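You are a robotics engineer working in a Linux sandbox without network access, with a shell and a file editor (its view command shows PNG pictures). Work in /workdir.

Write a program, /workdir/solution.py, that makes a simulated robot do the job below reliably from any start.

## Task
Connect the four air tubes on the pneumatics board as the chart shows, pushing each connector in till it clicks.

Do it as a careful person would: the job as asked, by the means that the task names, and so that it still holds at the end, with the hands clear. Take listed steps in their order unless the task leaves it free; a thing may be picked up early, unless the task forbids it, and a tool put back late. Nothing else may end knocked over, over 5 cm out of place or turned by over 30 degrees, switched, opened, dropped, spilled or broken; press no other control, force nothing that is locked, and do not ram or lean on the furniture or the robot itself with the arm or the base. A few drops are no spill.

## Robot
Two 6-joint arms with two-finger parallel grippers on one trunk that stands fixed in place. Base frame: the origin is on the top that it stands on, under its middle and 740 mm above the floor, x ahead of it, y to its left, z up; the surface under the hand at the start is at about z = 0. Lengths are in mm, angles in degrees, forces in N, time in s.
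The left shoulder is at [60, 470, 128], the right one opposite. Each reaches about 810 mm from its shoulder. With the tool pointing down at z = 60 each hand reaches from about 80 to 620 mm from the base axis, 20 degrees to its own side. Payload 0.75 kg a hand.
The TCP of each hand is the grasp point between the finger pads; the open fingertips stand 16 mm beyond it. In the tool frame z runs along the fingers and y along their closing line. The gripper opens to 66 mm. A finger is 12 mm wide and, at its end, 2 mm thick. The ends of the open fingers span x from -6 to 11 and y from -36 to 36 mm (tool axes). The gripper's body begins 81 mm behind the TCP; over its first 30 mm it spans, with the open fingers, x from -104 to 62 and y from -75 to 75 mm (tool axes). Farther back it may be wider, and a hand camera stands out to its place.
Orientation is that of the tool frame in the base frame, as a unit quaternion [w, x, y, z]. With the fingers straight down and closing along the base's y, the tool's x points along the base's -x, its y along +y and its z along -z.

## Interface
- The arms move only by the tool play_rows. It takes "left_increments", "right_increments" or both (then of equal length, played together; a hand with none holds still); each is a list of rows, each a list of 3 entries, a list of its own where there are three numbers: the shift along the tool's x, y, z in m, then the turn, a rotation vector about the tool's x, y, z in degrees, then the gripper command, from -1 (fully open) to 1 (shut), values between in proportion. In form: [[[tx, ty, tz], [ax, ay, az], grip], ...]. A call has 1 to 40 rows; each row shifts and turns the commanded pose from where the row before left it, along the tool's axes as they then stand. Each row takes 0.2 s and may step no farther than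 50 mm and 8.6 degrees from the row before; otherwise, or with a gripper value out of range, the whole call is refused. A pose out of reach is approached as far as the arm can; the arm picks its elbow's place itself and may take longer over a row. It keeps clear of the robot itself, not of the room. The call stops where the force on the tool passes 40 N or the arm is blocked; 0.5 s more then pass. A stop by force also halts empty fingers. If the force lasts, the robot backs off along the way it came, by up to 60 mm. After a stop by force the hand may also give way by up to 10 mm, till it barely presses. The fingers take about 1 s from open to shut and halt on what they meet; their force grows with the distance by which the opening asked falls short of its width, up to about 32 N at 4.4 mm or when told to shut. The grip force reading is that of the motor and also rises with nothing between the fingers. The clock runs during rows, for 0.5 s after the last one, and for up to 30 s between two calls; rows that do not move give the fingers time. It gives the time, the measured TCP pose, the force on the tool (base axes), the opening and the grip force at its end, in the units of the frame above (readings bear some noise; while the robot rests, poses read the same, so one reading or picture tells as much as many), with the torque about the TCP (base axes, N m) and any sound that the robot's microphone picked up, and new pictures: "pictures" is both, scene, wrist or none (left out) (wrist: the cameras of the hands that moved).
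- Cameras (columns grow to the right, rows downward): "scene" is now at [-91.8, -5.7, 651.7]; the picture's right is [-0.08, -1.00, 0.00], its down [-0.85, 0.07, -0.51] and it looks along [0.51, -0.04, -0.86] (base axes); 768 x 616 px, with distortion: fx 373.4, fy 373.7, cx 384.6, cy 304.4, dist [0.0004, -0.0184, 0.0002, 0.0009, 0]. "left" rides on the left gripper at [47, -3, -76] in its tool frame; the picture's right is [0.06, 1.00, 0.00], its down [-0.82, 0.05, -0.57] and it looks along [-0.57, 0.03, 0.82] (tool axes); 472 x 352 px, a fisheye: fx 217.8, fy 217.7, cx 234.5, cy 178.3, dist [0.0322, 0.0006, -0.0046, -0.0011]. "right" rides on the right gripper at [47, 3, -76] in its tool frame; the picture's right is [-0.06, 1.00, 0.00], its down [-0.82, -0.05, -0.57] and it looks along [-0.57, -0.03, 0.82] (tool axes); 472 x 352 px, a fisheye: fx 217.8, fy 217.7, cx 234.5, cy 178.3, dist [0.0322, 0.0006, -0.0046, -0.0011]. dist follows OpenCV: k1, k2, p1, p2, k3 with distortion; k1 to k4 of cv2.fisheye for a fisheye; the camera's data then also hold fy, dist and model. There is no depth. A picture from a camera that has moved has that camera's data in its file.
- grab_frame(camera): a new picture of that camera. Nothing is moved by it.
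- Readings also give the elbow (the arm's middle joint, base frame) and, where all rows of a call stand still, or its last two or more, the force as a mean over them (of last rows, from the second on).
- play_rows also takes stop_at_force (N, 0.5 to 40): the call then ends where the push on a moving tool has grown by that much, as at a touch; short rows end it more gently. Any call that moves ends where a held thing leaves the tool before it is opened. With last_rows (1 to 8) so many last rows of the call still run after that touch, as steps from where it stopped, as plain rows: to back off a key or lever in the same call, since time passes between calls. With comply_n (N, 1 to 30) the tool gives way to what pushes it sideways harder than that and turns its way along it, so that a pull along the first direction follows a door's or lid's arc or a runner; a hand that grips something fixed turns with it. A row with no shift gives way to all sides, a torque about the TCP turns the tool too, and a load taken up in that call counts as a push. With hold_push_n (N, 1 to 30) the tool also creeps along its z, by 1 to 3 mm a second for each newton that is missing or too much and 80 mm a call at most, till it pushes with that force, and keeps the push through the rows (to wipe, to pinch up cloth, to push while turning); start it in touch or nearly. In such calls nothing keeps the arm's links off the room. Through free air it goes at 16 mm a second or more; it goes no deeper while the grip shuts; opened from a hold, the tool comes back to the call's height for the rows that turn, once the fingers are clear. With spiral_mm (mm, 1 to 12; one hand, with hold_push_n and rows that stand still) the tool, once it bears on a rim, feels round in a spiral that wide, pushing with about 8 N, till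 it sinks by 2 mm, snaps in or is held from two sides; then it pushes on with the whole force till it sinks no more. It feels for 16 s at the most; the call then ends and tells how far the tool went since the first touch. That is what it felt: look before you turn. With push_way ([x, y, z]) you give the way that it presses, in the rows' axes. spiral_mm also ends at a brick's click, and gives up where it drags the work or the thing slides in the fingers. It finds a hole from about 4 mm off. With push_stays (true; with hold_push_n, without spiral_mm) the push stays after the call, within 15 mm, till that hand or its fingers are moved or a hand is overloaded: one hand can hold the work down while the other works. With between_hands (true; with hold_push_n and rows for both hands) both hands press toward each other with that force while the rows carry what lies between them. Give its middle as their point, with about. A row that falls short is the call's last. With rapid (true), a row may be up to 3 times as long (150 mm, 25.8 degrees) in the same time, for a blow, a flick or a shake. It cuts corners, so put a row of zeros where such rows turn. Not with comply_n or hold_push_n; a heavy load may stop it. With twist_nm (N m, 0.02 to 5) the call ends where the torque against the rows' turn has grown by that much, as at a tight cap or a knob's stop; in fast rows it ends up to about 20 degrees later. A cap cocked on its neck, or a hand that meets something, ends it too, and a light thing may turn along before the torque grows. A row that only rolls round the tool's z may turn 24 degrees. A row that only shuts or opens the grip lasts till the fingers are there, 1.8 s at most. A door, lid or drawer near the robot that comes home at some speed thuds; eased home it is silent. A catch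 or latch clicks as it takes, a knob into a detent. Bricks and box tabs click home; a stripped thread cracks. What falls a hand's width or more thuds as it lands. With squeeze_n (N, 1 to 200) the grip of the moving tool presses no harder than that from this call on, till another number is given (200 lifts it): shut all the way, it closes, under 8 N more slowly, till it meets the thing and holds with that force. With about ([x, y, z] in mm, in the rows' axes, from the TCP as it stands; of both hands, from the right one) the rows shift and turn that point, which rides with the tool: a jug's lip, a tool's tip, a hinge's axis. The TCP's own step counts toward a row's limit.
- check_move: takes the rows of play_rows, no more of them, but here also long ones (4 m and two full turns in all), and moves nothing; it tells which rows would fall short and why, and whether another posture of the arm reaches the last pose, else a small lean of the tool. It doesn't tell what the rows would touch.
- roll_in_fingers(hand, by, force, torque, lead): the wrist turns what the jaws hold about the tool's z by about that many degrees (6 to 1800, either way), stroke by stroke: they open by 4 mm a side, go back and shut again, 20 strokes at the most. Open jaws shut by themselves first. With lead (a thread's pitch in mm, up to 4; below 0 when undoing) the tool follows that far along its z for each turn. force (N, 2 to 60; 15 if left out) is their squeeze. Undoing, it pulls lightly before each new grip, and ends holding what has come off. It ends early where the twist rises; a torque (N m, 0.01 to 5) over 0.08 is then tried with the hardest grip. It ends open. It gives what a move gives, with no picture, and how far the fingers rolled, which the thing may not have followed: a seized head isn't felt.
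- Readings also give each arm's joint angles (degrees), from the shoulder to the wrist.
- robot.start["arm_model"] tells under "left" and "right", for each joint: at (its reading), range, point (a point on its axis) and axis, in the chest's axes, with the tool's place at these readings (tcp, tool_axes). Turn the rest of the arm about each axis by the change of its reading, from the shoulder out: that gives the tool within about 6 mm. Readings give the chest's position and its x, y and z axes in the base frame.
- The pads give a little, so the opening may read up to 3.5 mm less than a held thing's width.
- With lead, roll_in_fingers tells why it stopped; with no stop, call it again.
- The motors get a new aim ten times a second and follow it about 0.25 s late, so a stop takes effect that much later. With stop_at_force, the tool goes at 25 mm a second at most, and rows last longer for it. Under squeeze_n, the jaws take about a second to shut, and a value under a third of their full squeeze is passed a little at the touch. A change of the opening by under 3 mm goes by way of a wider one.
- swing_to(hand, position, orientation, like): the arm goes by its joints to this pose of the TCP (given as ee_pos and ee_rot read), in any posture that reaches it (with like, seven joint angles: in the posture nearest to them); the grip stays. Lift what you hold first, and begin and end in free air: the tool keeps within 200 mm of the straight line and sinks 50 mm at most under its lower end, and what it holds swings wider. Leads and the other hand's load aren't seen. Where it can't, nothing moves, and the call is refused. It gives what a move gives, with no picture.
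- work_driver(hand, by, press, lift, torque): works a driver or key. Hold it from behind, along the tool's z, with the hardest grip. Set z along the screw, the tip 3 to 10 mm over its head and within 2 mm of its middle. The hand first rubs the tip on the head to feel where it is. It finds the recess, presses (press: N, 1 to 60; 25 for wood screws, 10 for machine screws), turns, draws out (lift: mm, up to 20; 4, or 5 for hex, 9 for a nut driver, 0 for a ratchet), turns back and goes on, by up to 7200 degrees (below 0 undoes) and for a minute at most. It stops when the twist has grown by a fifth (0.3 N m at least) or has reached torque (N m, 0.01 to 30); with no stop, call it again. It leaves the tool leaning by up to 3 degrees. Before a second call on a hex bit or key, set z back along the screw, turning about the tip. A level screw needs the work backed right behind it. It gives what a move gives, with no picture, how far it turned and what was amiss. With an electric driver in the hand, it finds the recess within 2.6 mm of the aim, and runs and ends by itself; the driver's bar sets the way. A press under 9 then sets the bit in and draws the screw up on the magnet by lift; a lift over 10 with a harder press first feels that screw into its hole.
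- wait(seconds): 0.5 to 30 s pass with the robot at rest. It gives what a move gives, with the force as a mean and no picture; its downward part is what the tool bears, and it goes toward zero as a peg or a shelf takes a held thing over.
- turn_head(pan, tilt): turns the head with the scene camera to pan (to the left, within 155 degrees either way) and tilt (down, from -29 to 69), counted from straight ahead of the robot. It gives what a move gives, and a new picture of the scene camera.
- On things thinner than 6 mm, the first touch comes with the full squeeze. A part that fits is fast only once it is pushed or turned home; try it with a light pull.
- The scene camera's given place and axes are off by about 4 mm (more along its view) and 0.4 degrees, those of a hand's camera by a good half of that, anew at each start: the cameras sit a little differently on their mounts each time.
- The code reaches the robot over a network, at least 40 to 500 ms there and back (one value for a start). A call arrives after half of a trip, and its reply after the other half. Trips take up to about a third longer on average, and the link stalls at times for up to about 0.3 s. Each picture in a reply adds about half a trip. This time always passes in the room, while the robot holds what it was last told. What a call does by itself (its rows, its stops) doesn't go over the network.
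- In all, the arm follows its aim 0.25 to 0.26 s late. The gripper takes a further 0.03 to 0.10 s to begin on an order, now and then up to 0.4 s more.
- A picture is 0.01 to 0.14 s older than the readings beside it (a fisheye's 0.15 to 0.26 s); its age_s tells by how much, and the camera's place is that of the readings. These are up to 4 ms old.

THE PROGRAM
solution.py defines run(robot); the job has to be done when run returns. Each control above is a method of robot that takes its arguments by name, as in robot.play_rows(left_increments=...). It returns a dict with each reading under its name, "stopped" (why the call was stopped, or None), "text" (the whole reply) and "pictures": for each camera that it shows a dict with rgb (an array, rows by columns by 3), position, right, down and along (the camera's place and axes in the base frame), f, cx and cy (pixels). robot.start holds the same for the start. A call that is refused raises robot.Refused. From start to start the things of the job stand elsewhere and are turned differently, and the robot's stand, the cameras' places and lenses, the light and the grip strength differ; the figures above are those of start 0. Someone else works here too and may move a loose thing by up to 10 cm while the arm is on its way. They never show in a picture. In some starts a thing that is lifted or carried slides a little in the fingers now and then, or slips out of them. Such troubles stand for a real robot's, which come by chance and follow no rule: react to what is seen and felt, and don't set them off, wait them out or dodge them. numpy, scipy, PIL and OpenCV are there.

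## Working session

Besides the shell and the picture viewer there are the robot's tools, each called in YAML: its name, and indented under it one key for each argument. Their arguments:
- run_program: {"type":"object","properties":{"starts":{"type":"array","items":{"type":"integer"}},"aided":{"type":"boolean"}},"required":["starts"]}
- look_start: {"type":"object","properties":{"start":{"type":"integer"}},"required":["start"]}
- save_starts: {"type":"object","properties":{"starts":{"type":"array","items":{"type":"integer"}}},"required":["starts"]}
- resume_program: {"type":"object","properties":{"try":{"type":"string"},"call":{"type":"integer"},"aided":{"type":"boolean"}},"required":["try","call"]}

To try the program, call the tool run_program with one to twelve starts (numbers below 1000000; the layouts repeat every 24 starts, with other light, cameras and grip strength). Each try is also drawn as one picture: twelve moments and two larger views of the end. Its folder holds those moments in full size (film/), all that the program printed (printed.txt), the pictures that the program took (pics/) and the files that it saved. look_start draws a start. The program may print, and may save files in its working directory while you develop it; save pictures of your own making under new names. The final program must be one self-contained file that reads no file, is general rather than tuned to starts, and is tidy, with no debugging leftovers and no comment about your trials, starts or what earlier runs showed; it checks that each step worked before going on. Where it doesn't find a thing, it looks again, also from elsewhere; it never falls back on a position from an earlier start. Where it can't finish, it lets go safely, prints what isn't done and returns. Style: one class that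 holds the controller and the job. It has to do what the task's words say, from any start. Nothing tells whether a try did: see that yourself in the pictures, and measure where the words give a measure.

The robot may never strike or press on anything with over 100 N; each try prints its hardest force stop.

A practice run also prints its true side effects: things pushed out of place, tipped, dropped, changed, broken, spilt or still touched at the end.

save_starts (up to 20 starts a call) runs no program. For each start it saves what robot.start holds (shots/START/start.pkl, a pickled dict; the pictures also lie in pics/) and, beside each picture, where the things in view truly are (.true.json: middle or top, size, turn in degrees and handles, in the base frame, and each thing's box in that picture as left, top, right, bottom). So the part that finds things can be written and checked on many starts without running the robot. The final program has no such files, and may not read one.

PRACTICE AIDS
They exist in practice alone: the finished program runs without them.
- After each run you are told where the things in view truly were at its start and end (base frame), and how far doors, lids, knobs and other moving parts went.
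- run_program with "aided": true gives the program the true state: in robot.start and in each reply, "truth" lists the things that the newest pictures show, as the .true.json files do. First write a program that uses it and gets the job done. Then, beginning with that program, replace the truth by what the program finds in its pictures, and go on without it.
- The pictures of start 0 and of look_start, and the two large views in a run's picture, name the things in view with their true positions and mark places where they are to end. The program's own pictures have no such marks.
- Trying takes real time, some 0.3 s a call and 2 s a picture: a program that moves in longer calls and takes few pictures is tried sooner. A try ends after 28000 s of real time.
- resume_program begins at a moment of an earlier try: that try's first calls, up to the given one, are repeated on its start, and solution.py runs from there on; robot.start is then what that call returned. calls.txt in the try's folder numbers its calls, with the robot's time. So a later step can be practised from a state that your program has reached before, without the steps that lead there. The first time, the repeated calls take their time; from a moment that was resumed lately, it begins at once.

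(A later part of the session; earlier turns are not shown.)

```bash
cd /workdir && ls && cat mk.sh && wc -l src/* && cat src/a_head.py
```

```text
dev
mk.sh
pics
runs
shots
solution.py
src
start0
v
#!/bin/bash
cd /workdir; cat src/a_head.py src/b_core.py src/c_job.py "$@" > solution.py; python -c "import ast;ast.parse(open('solution.py').read())"; wc -l solution.py
  178 src/a_head.py
  476 src/b_core.py
  630 src/c_job.py
 1284 total
"""Connects the four air tubes on the pneumatics board as the chart shows.

The scene camera finds the board, reads the chart and finds the loose connectors. Each hand
camera is calibrated against its own fingers and against the row of ports. One connector after
the other is then picked from the table, lined up with its port by sight, felt into the bore,
pushed till it clicks and tried with a light pull. Lengths are in mm, angles in degrees.
"""
from itertools import permutations

import cv2
import numpy as np
from scipy import ndimage
from scipy.optimize import least_squares
from scipy.spatial.transform import Rotation

HANDS = ("left", "right")
COLOURS = ("yellow", "blue", "red", "black")
UP = np.array([0.0, 0.0, 1.0])
MOST_STEPS = 26

# The board, in its own frame: origin on the table under the mouth of port G, x into the ports.
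PORTS = {"G": 0, "P1": -80, "P2": -125, "1": -215, "4": -260, "2": -305, "A": -385, "B": -485}
PORT_HEIGHT = 42.0
RING_RADIUS, BORE_RADIUS, RING_DEPTH = 6.8, 4.0, 2.5
SEAT_DEPTH = 13.5
CHART_FOOT, CHART_LEAN = 82.0, 29.0
TAPE, WALL = 88.0, -707.0            # y of the yellow line and of the wall
OBSTACLES = np.array([              # lowest and highest corner
    [[-2, -535, 0], [70, 48, 20]],        # rail
    [[8, -510, 0], [62, 25, 80]],         # blocks
    [[12, -28, 0], [55, 28, 125]],        # gauge
    [[18, -128, 0], [50, -78, 96]],       # supply handle
    [[18, -302, 0], [58, -242, 132]],     # valve lever
    [[-400, 140, 0], [120, 900, 60]],     # the neighbour's things
], float)

# A connector along its axis, from the middle of its coloured body: start, end, radius.
BODY, COLLAR, STEM, TUBE = (-11.5, 11.5, 6.5), (-15.0, -11.5, 4.6), (11.5, 23.0, 3.0), (-32.0, -15.0, 2.6)
BEHIND_COLLAR = 22.0                # where the tube is gripped, from the middle of the body
LOOP_DEPTH, TUBE_SPAN = 168.0, 235.0    # how far a plugged tube hangs out; how far apart its ends lie easily

# The arms.
SHOULDERS = {"left": np.array([60.0, 470.0, 128.0]), "right": np.array([60.0, -470.0, 128.0])}
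MIRROR = {"left": -1.0, "right": 1.0}
UPPER_ARM, FOREARM, HAND_LENGTH = np.array([60.0, 0.0, 300.0]), 300.0, 199.75
FLANGE = np.array([[0.0, 0.0, 1.0], [0.0, 1.0, 0.0], [-1.0, 0.0, 0.0]])
SLACK = np.array([0.3, 0.4, 0.45, 0.15, 0.15, 0.1])         # friction: degrees to either side
SOFTNESS = np.array([0.75, 0.18, 0.25, 0.8, 0.35, 1.0])     # degrees per N m
FULL_OPENING, PICK_OPENING = 66.0, 25.0
PUSH_FORCE, HOME_FORCE, PULL_FORCE = 23.5, 31.0, 11.0      # on the connector's body, behind its collar, to try it
TRUNK = np.array([-40.0, 0.0])
REACH, LONGEST_LEAD = 600.0, 80.0    # from shoulder to wrist; from the TCP to its commanded place
TILTS = (30.0, 22.0, 38.0, 14.0, 6.0, -5.0, -15.0, -25.0)
ROLLS = (0.0, 10.0, 20.0, 30.0, -10.0, -20.0, -30.0)
HAND_BODY = np.array([[x, y, -81.0] for x in np.linspace(-104, 62, 7) for y in np.linspace(-75, 75, 7)])
FINGERTIPS = np.array([[x, y, 16.0] for x in (-6.0, 10.0) for y in (-15.0, 15.0)])
# A finger as the hand camera sees it (tool frame, y from its pad): two corners of its end first.
FINGER = np.array([[10.0, 0.6, 16.2], [-1.0, 0.5, 13.4], [-24.5, 7.0, -55.3], [-24.5, 7.0, -79.3],
                   [20.0, 70.0, -69.3], [21.5, 70.0, -36.8], [20.0, 10.0, -36.8]])
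# Where the tip is aimed, from the middle of the ring, at one attempt after the other.
SEARCH = np.array([[0, 0, 0], [0, 0, 0], [0, 0, 0], [0, 0, 2], [0, 0, -2], [0, 2, 0], [0, -2, 0], [0, 0, 0]], float)
# Where a hand stands to calibrate its arm on the ports: x, y, z in the board's frame, yaw, tilt.
LOOKOUTS = {"left": [(-110, -70, 190, -25, 35), (-70, -110, 130, -25, 40), (-75, -10, 130, 0, 25)],
            "right": [(-110, -300, 190, 0, 32), (-70, -400, 130, 15, 28), (-70, -200, 125, -15, 40),
                      (-70, -90, 135, 20, 25)]}


class Setback(Exception):
    """A step went wrong; the job lets go, looks again and goes on."""


def turn(axis, degrees):
    """Rotation matrix about the x, y or z axis."""
    c, s = np.cos(np.radians(degrees)), np.sin(np.radians(degrees))
    return np.array({"x": [[1, 0, 0], [0, c, -s], [0, s, c]],
                     "y": [[c, 0, s], [0, 1, 0], [-s, 0, c]],
                     "z": [[c, -s, 0], [s, c, 0], [0, 0, 1]]}[axis], float)


def spin(vector):
    """Rotation matrix of a rotation vector in degrees."""
    return Rotation.from_rotvec(vector, degrees=True).as_matrix()


def wrap(degrees):
    return (degrees + 180.0) % 360.0 - 180.0


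def attitude(yaw, tilt, roll=0.0):
    """Tool axes with the fingers leaning forward by tilt, rolled about the heading yaw."""
    return turn("z", yaw) @ turn("x", roll) @ turn("y", -tilt) @ np.diag([-1.0, 1.0, -1.0])


def forward(hand, joints):
    """Place and axes of the TCP at these six joint angles."""
    sign = MIRROR[hand]
    axes = turn("z", sign * joints[0]) @ turn("y", joints[1])
    place = SHOULDERS[hand] + axes @ UPPER_ARM
    axes = axes @ turn("y", joints[2] - 90.0)
    place = place + FOREARM * axes[:, 0]
    axes = axes @ turn("x", sign * joints[3]) @ turn("y", joints[4]) @ turn("x", sign * joints[5])
    return place + HAND_LENGTH * axes[:, 0], axes @ FLANGE


def inverse(hand, place, axes):
    """Joint angles for a TCP pose, with the wrist bent downward; None if out of reach."""
    sign, upper = MIRROR[hand], np.linalg.norm(UPPER_ARM)
    wrist = place - HAND_LENGTH * axes[:, 2] - SHOULDERS[hand]
    span = np.linalg.norm(wrist)
    if not 20.0 < span < upper + FOREARM - 1.0:
        return None
    crank = np.degrees(np.arctan2(UPPER_ARM[0], UPPER_ARM[2]))
    waist = np.degrees(np.arctan2(wrist[1], wrist[0]))
    shoulder = np.degrees(np.arccos(wrist[2] / span)
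                          - np.arccos((upper ** 2 + span ** 2 - FOREARM ** 2) / (2 * upper * span))) - crank
    elbow = np.degrees(np.arccos((span ** 2 - upper ** 2 - FOREARM ** 2) / (2 * upper * FOREARM))) + crank
    rest = (turn("z", waist) @ turn("y", shoulder + elbow - 90.0)).T @ axes @ FLANGE.T
    roll, pitch, twist = np.degrees([np.arctan2(rest[1, 0], -rest[2, 0]), np.arccos(np.clip(rest[0, 0], -1, 1)),
                                     np.arctan2(rest[0, 1], rest[0, 2])])
    return np.array([sign * waist, shoulder, elbow, sign * roll, pitch, sign * twist])


def derivative(function, at, step=1e-3):
    """Numerical Jacobian."""
    here = function(at)
    return np.stack([(function(at + step * unit) - here) / step for unit in np.eye(len(at))], axis=-1)


def project(view, points):
    """Pixels at which a view shows these points."""
    x, y, z = ((np.reshape(points, (-1, 3)) - view["origin"]) @ view["axes"]).T
    k = view["dist"]
    if view["model"] == "fisheye":
        radius = np.hypot(x, y) + 1e-9
        angle = np.arctan2(radius, z)
        scale = angle * np.polyval([k[3], k[2], k[1], k[0], 1.0], angle ** 2) / radius
        a, b = x * scale, y * scale
    else:
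        x, y = x / z, y / z
        r2 = x * x + y * y
        scale = np.polyval([k[4], k[1], k[0], 1.0], r2)
        a = x * scale + 2 * k[2] * x * y + k[3] * (r2 + 2 * x * x)
        b = y * scale + 2 * k[3] * x * y + k[2] * (r2 + 2 * y * y)
    return np.stack([a * view["f"] + view["cx"], b * view["fy"] + view["cy"]], axis=1)


def sample(view, image, points):
    """What an image of this view holds at a two-dimensional array of points."""
    pixels = project(view, points).reshape(*points.shape[:2], 2).astype(np.float32)
    return cv2.remap(image, pixels[..., 0], pixels[..., 1], cv2.INTER_LINEAR)


def lattice(origin, first, first_steps, second, second_steps):
    """A two-dimensional array of points on a plane."""
    return (origin + np.multiply.outer(first_steps, first)[:, None]
            + np.multiply.outer(second_steps, second)[None])


def cylinder(view, centre, axis, part):
    """Pixels of both end circles of a cylinder (start, end, radius) along an axis."""
    side = np.cross(axis, centre - view["origin"] + 1e-6)
    side /= np.linalg.norm(side)
    angles = np.linspace(0.0, 2 * np.pi, 20, endpoint=False)
    rim = part[2] * (np.outer(np.cos(angles), side) + np.outer(np.sin(angles), np.cross(side, axis)))
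    return project(view, np.concatenate([centre + part[0] * axis + rim, centre + part[1] * axis + rim]))


def depth_inside(pixels, outline):
    """How far pixels lie inside the convex hull of an outline; negative outside."""
    corners = outline[cv2.convexHull(outline.astype(np.float32), returnPoints=False).ravel()]
    edges = np.roll(corners, -1, axis=0) - corners
    normals = np.stack([-edges[:, 1], edges[:, 0]], axis=1) / (np.linalg.norm(edges, axis=1)[:, None] + 1e-9)
    return (pixels @ normals.T - (corners * normals).sum(axis=1)).min(axis=1)


def ramp(value, low, high):
    """0 at low, 1 at high."""
    return np.clip((value - low) / (high - low), 0.0, 1.0)
```

```bash
cd /workdir && cat src/b_core.py
```

```text
class TubeJob:
    """The controller of both arms and the job that it does."""

    def __init__(self, robot):
        self.robot = robot
        self.reply = robot.start
        self.home = {hand: self.read_pose(hand) for hand in HANDS}
        self.aim = dict(self.home)
        self.opening = {hand: FULL_OPENING for hand in HANDS}
        self.lag = {hand: np.zeros(6) for hand in HANDS}
        self.heading = {hand: np.zeros(6) for hand in HANDS}
        self.mount = {hand: self.given_mount(hand) for hand in HANDS}
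        # What is not known exactly: x, y and yaw of the board, then for each arm the errors of
        # its six joint readings and the shift of its hand along the tool axes.
        self.state = np.zeros(21)
        self.spread = np.diag(np.array([6, 6, 0.6] + 2 * [1, 1, 1, 2.5, 2.5, 3.5, 7, 3, 4]) ** 2)
        self.calibrated = set()
        self.wiring = {}
        self.plugged = set()
        self.held = None
        self.clicked = False
        self.order = []
        self.troubles = []
        self.shifted = []
        self.pushed = []

    def note(self, text):
        print(f"[{self.reply['t']:6.1f} s] {text}")

    # ------------------------------------------------------------------ where the hands are

    def read_pose(self, hand):
        w, x, y, z = self.reply[hand + "_ee_rot"]
        return np.array(self.reply[hand + "_ee_pos"], float), Rotation.from_quat([x, y, z, w]).as_matrix()

    def read_joints(self, hand):
        """The joint readings, refined so that they agree with the finer reading of the TCP."""
        joints = np.delete(np.array(self.reply[hand + "_joint angles"], float), 2)
        slope = derivative(lambda q: forward(hand, q)[0], joints)
        return joints + np.linalg.pinv(slope) @ (self.read_pose(hand)[0] - forward(hand, joints)[0])

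    @staticmethod
    def arm_errors(hand, state):
        first = 3 + 9 * HANDS.index(hand)
        return state[first:first + 6], state[first + 6:first + 9]

    def true_pose(self, hand, joints, state):
        offsets, shift = self.arm_errors(hand, state)
        place, axes = forward(hand, joints + offsets)
        return place + axes @ shift, axes

    def pose(self, hand):
        """Where the TCP is believed to be."""
        return self.true_pose(hand, self.read_joints(hand), self.state)

    def joints_for(self, hand, place, axes):
        """The joint readings at which the TCP truly has this pose, or None."""
        offsets, shift = self.arm_errors(hand, self.state)
        joints = inverse(hand, place - axes @ shift, axes)
        return None if joints is None else joints - offsets

    def on_board(self, point, state=None):
        """From the board's frame to the base frame."""
        x, y, yaw = (self.state if state is None else state)[:3]
        return np.array([x, y, 0.0]) + np.asarray(point, float) @ turn("z", yaw).T

    def from_board(self, point):
        """From the base frame to the board's frame."""
        return (point - self.on_board([0, 0, 0])) @ turn("z", self.state[2])

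    def mouth(self, port):
        return self.on_board([0.0, PORTS[port], PORT_HEIGHT])

    def inward(self):
        """The direction in which the connectors go in."""
        return turn("z", self.state[2])[:, 0]

    def learn(self, miss, doubt):
        """Improves the state from something felt: miss(state) is zero but for this doubt."""
        slope = derivative(miss, self.state)
        gain = self.spread @ slope.T @ np.linalg.inv(slope @ self.spread @ slope.T + doubt ** 2 * np.eye(len(slope)))
        self.state = self.state - gain @ miss(self.state)
        self.spread = self.spread - gain @ slope @ self.spread

    # ------------------------------------------------------------------ moving

    def rows_to(self, hand, joints, step):
        """Rows that take the commanded pose straight to that of these joint angles."""
        (place, axes), (goal, goal_axes) = self.aim[hand], forward(hand, joints)
        rotation = Rotation.from_matrix(axes.T @ goal_axes).as_rotvec(degrees=True)
        count = int(max(np.linalg.norm(goal - place) / step, np.linalg.norm(rotation) / 7.0)) + 1
        self.aim[hand] = goal, goal_axes
        return [[((axes @ spin(rotation * k / count)).T @ (goal - place) / count / 1000.0).tolist(),
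                 (rotation / count).tolist(), self.grip(hand)] for k in range(count)]

    def grip(self, hand):
        return float(1.0 - 2.0 * self.opening[hand] / FULL_OPENING)

    def still(self, hand, count):
        return [[[0.0, 0.0, 0.0], [0.0, 0.0, 0.0], self.grip(hand)]] * count

    def play(self, hand, rows, pictures="none", **options):
        for first in range(0, len(rows), 40):
            wanted = pictures if first + 40 >= len(rows) else "none"
            options.update({hand + "_increments": rows[first:first + 40], "pictures": wanted})
            self.reply = self.robot.play_rows(**options)
            self.clicked |= any(sound in str(self.reply.get("heard")) for sound in ("snap", "click"))
            if self.reply["stopped"] or any("out of reach" in key for key in self.reply):
                self.aim[hand] = self.read_pose(hand)
                self.heading[hand] = np.zeros(6)
                raise Setback(f"the {hand} arm stopped: {self.reply['stopped'] or 'out of reach'}")

    @staticmethod
    def nearest(joints, near):
        """The same pose with the wrist bent the way that is nearest to the given angles."""
        flipped = joints * [1, 1, 1, 1, -1, 1] + [0, 0, 0, 180, 0, 180]
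        return near + min(wrap(joints - near), wrap(flipped - near), key=np.linalg.norm)

    def goal_joints(self, hand, place, axes, near):
        """The joint readings for a true pose, which is drawn in toward the shoulder if it is too far."""
        wrist = place - HAND_LENGTH * axes[:, 2] - SHOULDERS[hand]
        joints = self.joints_for(hand, place - wrist * max(0.0, 1.0 - (REACH - 2.0) / np.linalg.norm(wrist)), axes)
        if joints is None:
            raise Setback(f"the {hand} arm cannot reach {np.round(place)}")
        offsets = self.arm_errors(hand, self.state)[0]
        return self.nearest(joints + offsets, near + offsets) - offsets

    def move(self, hand, *poses, step=30.0, pictures="none", free=True, **options):
        """Goes through true poses, allowing for joint friction. Free moves also learn the sag."""
        rows, goal = [], self.read_joints(hand)
        for place, axes in poses:
            start, goal = goal, self.goal_joints(hand, place, axes, goal)
            self.heading[hand] = np.where(abs(goal - start) > 0.25, np.sign(goal - start), self.heading[hand])
            rows += self.rows_to(hand, goal + self.lag[hand] + self.heading[hand] * SLACK, step)
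        self.play(hand, rows + self.still(hand, 2 if len(rows) > 2 or pictures != "none" else 0), pictures, **options)
        if free:
            self.lag[hand] += 0.8 * np.clip(goal - self.read_joints(hand), -1.5, 1.5)

    def creep(self, hand, pose_at, progress, stride, arrived):
        """Follows the line pose_at(progress) in small steps till arrived(the progress after each step).

        Gives by how much the commanded joint angles led the true ones while the hand still moved.
        """
        joints = self.read_joints(hand)
        command = self.nearest(inverse(hand, *self.aim[hand]), joints)
        track, leads = [progress()], [command - joints]
        while len(track) < 30 and not arrived(track):
            command = command + 0.8 * (self.goal_joints(hand, *pose_at(track[-1] + stride), joints) - joints)
            self.play(hand, self.rows_to(hand, command, 10.0))
            joints = self.read_joints(hand)
            track.append(progress())
            leads.append(command - joints)
        return np.mean(leads[-7:-3] or leads, axis=0)

    def set_opening(self, hand, opening):
        self.opening[hand] = opening
        self.play(hand, self.still(hand, 2))

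    def width(self, hand):
        return self.reply[hand + "_grip_width"]

    # ------------------------------------------------------------------ pictures

    def given_mount(self, hand):
        """Place and axes of a hand camera in the tool frame."""
        view = self.view_of(self.robot.start["pictures"][hand])
        place, axes = self.read_pose(hand)
        return axes.T @ (view["origin"] - place), axes.T @ view["axes"]

    @staticmethod
    def view_of(picture):
        left, _, right = np.linalg.svd(np.array([picture["right"], picture["down"], picture["along"]], float).T)
        return dict(picture, origin=np.array(picture["position"], float), axes=left @ right)

    def from_hand(self, hand, view, pose):
        """The view as it stands when the TCP has this pose."""
        return dict(view, origin=pose[0] + pose[1] @ self.mount[hand][0], axes=pose[1] @ self.mount[hand][1])

    def finger_outlines(self, hand, view):
        view = self.from_hand(hand, view, (np.zeros(3), np.eye(3)))
        return [project(view, (FINGER + [0.0, self.width(hand) / 2, 0.0]) * [1, side, 1]) for side in (-1, 1)]

    def picture(self, camera):
        if camera not in (self.reply.get("pictures") or {}):
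            self.reply = dict(self.reply, pictures=self.robot.grab_frame(camera=camera)["pictures"])
        return self.reply["pictures"][camera]

    def look(self, camera):
        """A view with its colours balanced on the table, a map for each colour and one of what is usable."""
        view = self.view_of(self.picture(camera))
        rgb = view["rgb"].astype(np.float32)
        usable = np.ones(rgb.shape[:2], np.float32)
        if camera in HANDS:
            view = self.from_hand(camera, view, self.pose(camera))
            rows, columns = np.indices(usable.shape)
            usable[np.hypot(columns - view["cx"], rows - view["cy"]) > 1.04 * view["f"]] = 0.0
            for outline in self.finger_outlines(camera, view):
                cv2.fillPoly(usable, [np.round(outline).astype(np.int32)], 0.0)
        edge = self.state[0] - 15.0 if self.state[0] else 350.0
        table = lattice(np.zeros(3), [1, 0, 0], np.arange(150.0, edge, 6.0), [0, 1, 0], np.arange(-450.0, 120.0, 6.0))
        shades = sample(view, rgb, table)[sample(view, usable, table) > 0.99]
        shades = shades if len(shades) > 20 else rgb[:60, 150:320].reshape(-1, 3)
        rgb *= (np.array([100.0, 125.0, 115.0]) / np.maximum(np.median(shades, axis=0), 1.0)).astype(np.float32)
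        red, green, blue = cv2.split(rgb)
        total = red + green + blue + 60.0
        view.update(rgb=rgb, usable=usable,
                    blue=ramp((2 * blue - red - green) / total, 0.25, 0.55),
                    red=ramp((2 * red - green - blue) / total, 0.1, 0.5),
                    yellow=ramp((red + green - 2 * blue) / total, 0.1, 0.45))
        view["yellow"] *= ramp(green / (red + 1.0), 0.5, 0.7)
        view["red"] *= 1.0 - ramp(green / (red + 1.0), 0.55, 0.75)
        level = np.maximum(2 * green - (red + blue) / 2, rgb.max(axis=2) - 10.0)     # shadows stay green
        size = 45 if camera in HANDS else 13
        ground = cv2.morphologyEx(level, cv2.MORPH_CLOSE, cv2.getStructuringElement(cv2.MORPH_ELLIPSE, (size, size)))
        view["black"] = ramp((np.minimum(ground, 135.0) - level) / np.clip(ground - 35.0, 30.0, 100.0), 0.4, 0.75)
        view["black"] *= 1.0 - cv2.dilate(np.maximum(view["blue"], view["red"]), np.ones((3, 3)))
        if camera in HANDS:
            red, green, blue = cv2.split(cv2.GaussianBlur(rgb, (0, 0), 0.8))
            view["black"] *= ramp((green - (red + blue) / 2) / (green + 10.0), 0.125, 0.085)
        return view

    # ------------------------------------------------------------------ the board and the chart

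    def find_board(self, view):
        """Matches the row of blue port rings; true if it was found."""
        xs, ys = np.arange(280.0, 580.0), np.arange(-640.0, 230.0)
        blue = sample(view, view["blue"], lattice(PORT_HEIGHT * UP, [1, 0, 0], xs, [0, 1, 0], ys))
        spots = np.clip(cv2.GaussianBlur(blue, (0, 0), 4) - cv2.GaussianBlur(blue, (0, 0), 9), 0.0, 0.2)
        best = (0.0,)
        for yaw in np.arange(-12.0, 12.1, 0.5):
            shifts = np.outer(list(PORTS.values()), turn("z", yaw)[:2, 1])
            score = sum(cv2.warpAffine(spots, np.float32([[1, 0, -dy], [0, 1, -dx]]), spots.shape[::-1])
                        for dx, dy in shifts)
            score = cv2.GaussianBlur(score, (0, 0), 2)
            row, column = np.unravel_index(score.argmax(), score.shape)
            best = max(best, (score[row, column], xs[row], ys[column], yaw))
        if best[0] > 0.95:
            self.state[:3] = best[1:]
        return best[0] > 0.95

    def read_chart(self, view):
        """Reads the colours of the eight lines that hang from the chart's ports; true if it could."""
        up = turn("z", self.state[2]) @ turn("y", CHART_LEAN)[:, 2]
        points = lattice(self.on_board([CHART_FOOT, 0, 0]), up, np.arange(60.0, 280.0),
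                         turn("z", self.state[2])[:, 1], np.arange(120.0, -600.0, -1.0))
        light = sample(view, view["rgb"], points).min(axis=2)
        paper = cv2.morphologyEx(light, cv2.MORPH_CLOSE, np.ones((1, 19)))
        lines = cv2.erode(1.0 - light / (paper + 1.0), np.ones((11, 1))) * (paper > 80.0) > 0.35
        maps = np.stack([sample(view, view[colour], points) for colour in COLOURS[:3]] + [0.0 * light + 0.25])
        readings = []
        for row, ink in enumerate(lines):
            runs = [run for run, in ndimage.find_objects(ndimage.label(ink)[0])]
            names = [COLOURS[maps[:, row, run].mean(axis=1).argmax()] for run in runs]
            readings += [tuple(names[k:k + 8]) for k in range(len(runs) - 7)
                         if sorted(names[k:k + 8]) == sorted(2 * COLOURS) and runs[k + 7].start - runs[k].start < 400]
        best = max(set(readings), key=readings.count, default=None)
        if readings.count(best) >= 5:
            self.wiring = dict(zip(PORTS, best))
        return bool(self.wiring)

    # ------------------------------------------------------------------ calibrating an arm

    def learn_mount(self, hand, views):
        """Shifts a hand camera so that the fingertips lie where its pictures show them."""
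        light = np.max([view["rgb"].max(axis=2) for view in views], axis=0)
        fingers = ramp(light, 110.0, 65.0).astype(np.float32)
        seen = []
        for outline in self.finger_outlines(hand, views[0]):
            corner = np.round(outline[0]).astype(int) - [25, 12]
            shape = np.zeros((60, 50), np.uint8)
            cv2.fillPoly(shape, [np.round((outline - corner) * 16).astype(np.int32)], 255, cv2.LINE_AA, 4)
            window = fingers[corner[1] - 16:corner[1] + 76, corner[0] - 16:corner[0] + 66]
            misfit = cv2.matchTemplate(window, shape.astype(np.float32) / 255.0, cv2.TM_SQDIFF)
            weights = np.exp(np.maximum((misfit.min() - misfit) / 8.0, -30.0))
            seen.append(outline[0] + np.array(ndimage.center_of_mass(weights))[::-1] - 16.0)
        place, axes = self.mount[hand]

        def residual(shift):
            self.mount[hand] = place + shift, axes
            tips = [outline[0] for outline in self.finger_outlines(hand, views[0])]
            return np.concatenate([np.ravel(tips) - np.ravel(seen), shift / 2.0])

        residual(least_squares(residual, np.zeros(3)).x)

    @staticmethod
    def ring_spots(view):
        """Middle and radius of each compact blue spot that is wholly in view."""
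        clear = cv2.erode(view["usable"], np.ones((7, 7)), borderValue=0.0)
        spots = []
        for contour in cv2.findContours(np.uint8(view["blue"] > 0.5), cv2.RETR_EXTERNAL, cv2.CHAIN_APPROX_NONE)[0]:
            moments = cv2.moments(cv2.convexHull(contour))
            radius = cv2.minEnclosingCircle(contour)[1] + 0.5
            if moments["m00"] > max(12.0, 0.9 * radius ** 2) and clear[contour[:, 0, 1], contour[:, 0, 0]].all():
                spots.append([moments["m10"] / moments["m00"], moments["m01"] / moments["m00"], radius])
        return np.reshape(spots, (-1, 3))

    def sight_rail(self, hand, view, joints):
        """Improves the state from the free port rings in a hand camera's view (a Kalman update)."""
        rings = np.array([[RING_DEPTH / 2, y, PORT_HEIGHT] for port, y in PORTS.items() if port not in self.plugged])
        spots = self.ring_spots(view)
        if len(rings) < 2 or len(spots) < 2:
            return 0

        def predict(state):         # the last six entries: how this one pose strays from the model
            place, axes = self.true_pose(hand, joints, state)
            pose = place + state[21:24], spin(state[24:]) @ axes
            return project(self.from_hand(hand, view, pose), self.on_board(rings, state))

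        prior = np.concatenate([self.state, np.zeros(6)])
        spread = np.diag(np.array([0.0] * 21 + [1.3] * 3 + [0.3] * 3) ** 2)
        spread[:21, :21] = self.spread
        sizes = view["f"] * RING_RADIUS / np.linalg.norm(self.on_board(rings) - view["origin"], axis=1)
        pairs = [(ring, spot) for ring, size in enumerate(sizes) for spot in range(len(spots))
                 if 0.7 * size < spots[spot, 2] < 1.35 * size + 1.0]
        expected, slope = predict(prior), derivative(predict, prior)

        def update(matches, about, expected, slope):
            rows = np.concatenate([slope[ring] for ring, _ in matches])
            misses = np.concatenate([spots[spot, :2] - expected[ring] for ring, spot in matches])
            gain = spread @ rows.T @ np.linalg.inv(rows @ spread @ rows.T + np.eye(len(rows)))
            return prior + gain @ (misses + rows @ (about - prior)), spread - gain @ rows @ spread

        def support(pair, state, spread):
            ring, spot = pair
            miss = spots[spot, :2] - expected[ring] - slope[ring] @ (state - prior)
            scatter = slope[ring] @ spread @ slope[ring].T + 4.0 * np.eye(2)
            return 9.0 - 0.5 * (miss @ np.linalg.solve(scatter, miss) + np.log(np.linalg.det(scatter)))

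        best = (0.0, [])
        for pair in pairs:
            matches, total, gained = [], 0.0, support(pair, prior, spread)
            while gained > (0.0 if matches else -4.0):
                matches, total = matches + [pair], total + gained
                state, narrowed = update(matches, prior, expected, slope)
                gained, pair = max([(support(other, state, narrowed), other) for other in pairs
                                    if all(other[0] != ring and other[1] != spot for ring, spot in matches)],
                                   default=(0.0, None))
            best = max(best, (total, matches))
        matches = best[1]
        if len(matches) < (2 if hand in self.calibrated else 3):
            return 0
        state = prior
        for _ in range(3):
            state, narrowed = update(matches, state, predict(state), derivative(predict, state))
        self.state, self.spread = state[:21], narrowed[:21, :21]
        return len(matches)

    # ------------------------------------------------------------------ seeing connectors

    @staticmethod
    def pixels_round(view, outline, margin):
        """Usable pixels near an outline."""
        low = np.maximum(outline.min(axis=0) - margin, 0).astype(int)
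        high = np.minimum(outline.max(axis=0) + margin + 1, view["usable"].shape[::-1]).astype(int)
        rows, columns = np.nonzero(view["usable"][low[1]:max(high[1], 0), low[0]:max(high[0], 0)])
        pixels = np.stack([columns, rows], axis=1) + low
        return pixels[depth_inside(pixels, outline) > -margin]

    @staticmethod
    def body_shape(view, pixels, centre, axis, blur):
        """How much of each pixel shows a connector's coloured body."""
        shape = ramp(depth_inside(pixels, cylinder(view, centre, axis, BODY)), -blur, blur)
        if axis @ (centre - view["origin"]) > 0:
            shape *= ramp(depth_inside(pixels, cylinder(view, centre, axis, COLLAR)), blur, -blur)
        return shape

    def evidence(self, view, colour, centre, axis, blur):
        """The pixels round a connector, how much of its colour they show and how much each counts."""
        scale = view["f"] / np.linalg.norm(centre - view["origin"])
        outline = cylinder(view, centre, axis, BODY)
        blur = max(blur * scale, 1.2)
        pixels = self.pixels_round(view, outline, blur + 3.0 * scale)
        pixels = pixels[::1 + len(pixels) // 1500]
        seen = view[colour][pixels[:, 1], pixels[:, 0]]
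        weight = 1.0 - self.foreign(view, colour)[pixels[:, 1], pixels[:, 0]] * (1.0 - seen)
        outside = ramp(depth_inside(pixels, outline), 1.0, -1.0)
        for part in (TUBE, STEM) if colour == "black" else (TUBE,):
            weight *= 1.0 - outside * ramp(depth_inside(pixels, cylinder(view, centre, axis, part)), -2.0, 0.0)
        return view, pixels, seen, weight, blur

    @staticmethod
    def foreign(view, colour):
        return np.max([view[other] for other in COLOURS if other != colour], axis=0)

    def fit_body(self, views, colour, placed, stiffness):
        """Fits a connector whose centre and axis are placed(change); stiffness keeps the change small.

        Gives the change, and for the last view a score up to 1 and the share of the body that is covered.
        """
        change = np.zeros(len(stiffness))
        for coarse in (2.5, 0.0):
            proofs = [self.evidence(view, colour, *placed(change), coarse) for view in views]

            def residual(change):
                return np.concatenate([weight * (self.body_shape(view, pixels, *placed(change), blur) - seen)
                                       for view, pixels, seen, weight, blur in proofs] + [stiffness * change])

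            change = change + least_squares(lambda more: residual(change + more), 0.0 * change,
                                            lambda more: derivative(residual, change + more, 0.02),
                                            max_nfev=14, ftol=1e-3).x
        view, pixels, seen, weight, blur = proofs[-1]
        shape = self.body_shape(view, pixels, *placed(change), blur)
        inside, outside = weight * (shape > 0.8), weight * (shape < 0.05)
        if inside.sum() < 0.35 * (shape > 0.8).sum() + 3.0 or not outside.any():
            return change, 0.0, 1.0
        score = np.average(seen, weights=inside) - np.average(seen, weights=outside)
        return change, score, 1.0 - inside.sum() / (shape > 0.8).sum()

    def fit_loose(self, views, connector):
        """Fits a loose connector anew. Its height and pitch are only changed where two views tell them."""
        def changed(change):
            x, y, yaw, z, pitch = np.pad(change, (0, 5 - len(change)))
            return dict(connector, centre=connector["centre"] + [x, y, z],
                        yaw=wrap(connector["yaw"] + 4.0 * yaw), pitch=connector["pitch"] + 4.0 * pitch)

        def placed(change):
            moved = changed(change)
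            return moved["centre"], (turn("z", moved["yaw"]) @ turn("y", -moved["pitch"]))[:, 0]

        stiffness = np.array([0.01, 0.01, 0.01] + ([0.5, 3.0] if len(views) > 1 else []))
        change, score, covered = self.fit_body(views, connector["colour"], placed, stiffness)
        return dict(changed(change), score=score, covered=covered)

    def tube_behind(self, view, colour, centre, yaw):
        """How plainly a tube leaves this connector on the side opposite to yaw."""
        axes = turn("z", yaw)
        points = lattice(centre - 1.0 * UP, -axes[:, 0], np.arange(19.0, 42.0, 2.0), axes[:, 1], np.arange(-4.0, 4.1))
        on_table = self.from_board(points)[..., 0] < -8.0
        return float((sample(view, view[colour] * view["usable"], points) * on_table).max(axis=1).mean())

    def work_area(self, points, colour):
        """Whether points lie on the open table in front of the rail, off the tape and the robot's feet."""
        board = self.from_board(points)
        inside = (board[..., 0] < -7.0) & (board[..., 1] < (TAPE - 12.0 if colour == "yellow" else TAPE + 40.0))
        for foot, radius in [(np.zeros(3), 100.0)] + [(shoulder, 125.0) for shoulder in SHOULDERS.values()]:
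            inside &= np.linalg.norm((points - foot)[..., :2], axis=-1) > radius
        return inside

    def find_connectors(self, view, colour, near=None):
        """The loose connectors of a colour in a view, the plainest first; all over the table or near a point."""
        if near is None:
            xs, ys = np.arange(70.0, self.state[0] + 20.0, 2.0), np.arange(-620.0, 260.0, 2.0)
        else:
            xs, ys = np.arange(-60.0, 61.0, 2.0) + near[0], np.arange(-60.0, 61.0, 2.0) + near[1]
        points = lattice(BODY[2] * UP, [1, 0, 0], xs, [0, 1, 0], ys)
        paint = sample(view, view[colour] * view["usable"], points)
        blobs = cv2.GaussianBlur(paint, (0, 0), 2.0)
        peaks = (blobs == ndimage.maximum_filter(blobs, 9)) & (blobs > 0.45)
        peaks &= cv2.blur(paint, (25, 25)) < 0.45
        found = []
        for point in points[peaks & self.work_area(points, colour)]:
            if any(np.linalg.norm(point - other["centre"]) < 11.0 for other in found):
                continue
            yaws = np.arange(0.0, 360.0, 15.0)
            yaw = max(yaws, key=lambda yaw: self.lies_along(view, colour, point, yaw))
            connector = self.fit_loose([view], dict(colour=colour, centre=point, yaw=yaw, pitch=0.0))
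            if connector["score"] < 0.3 or not self.work_area(connector["centre"], colour):
                continue
            tubes = [self.tube_behind(view, colour, connector["centre"], connector["yaw"] + flip) for flip in (0, 180)]
            if tubes[1] > tubes[0]:
                connector = self.fit_loose([view], dict(connector, yaw=connector["yaw"] + 180.0))
            connector["score"] -= 0.3 * min(tubes) + max(0.0, 0.3 - max(tubes))
            if connector["score"] > 0.5 and all(np.linalg.norm(connector["centre"] - other["centre"]) > 10.0
                                                for other in found):
                found.append(connector)
        return sorted(found, key=lambda connector: -connector["score"])

    @staticmethod
    def lies_along(view, colour, point, yaw):
        """A rough score for a connector at this point with this heading."""
        axes = turn("z", yaw)
        paint = sample(view, view[colour], lattice(point, axes[:, 0], np.arange(-30.0, 11.0, 4.0),
                                                   axes[:, 1], np.array([-10.0, -4.0, 0.0, 4.0, 10.0])))
        return paint[5:, 1:4].mean() - paint[5:, ::4].mean() + 0.3 * paint[:3, 2].mean()
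```

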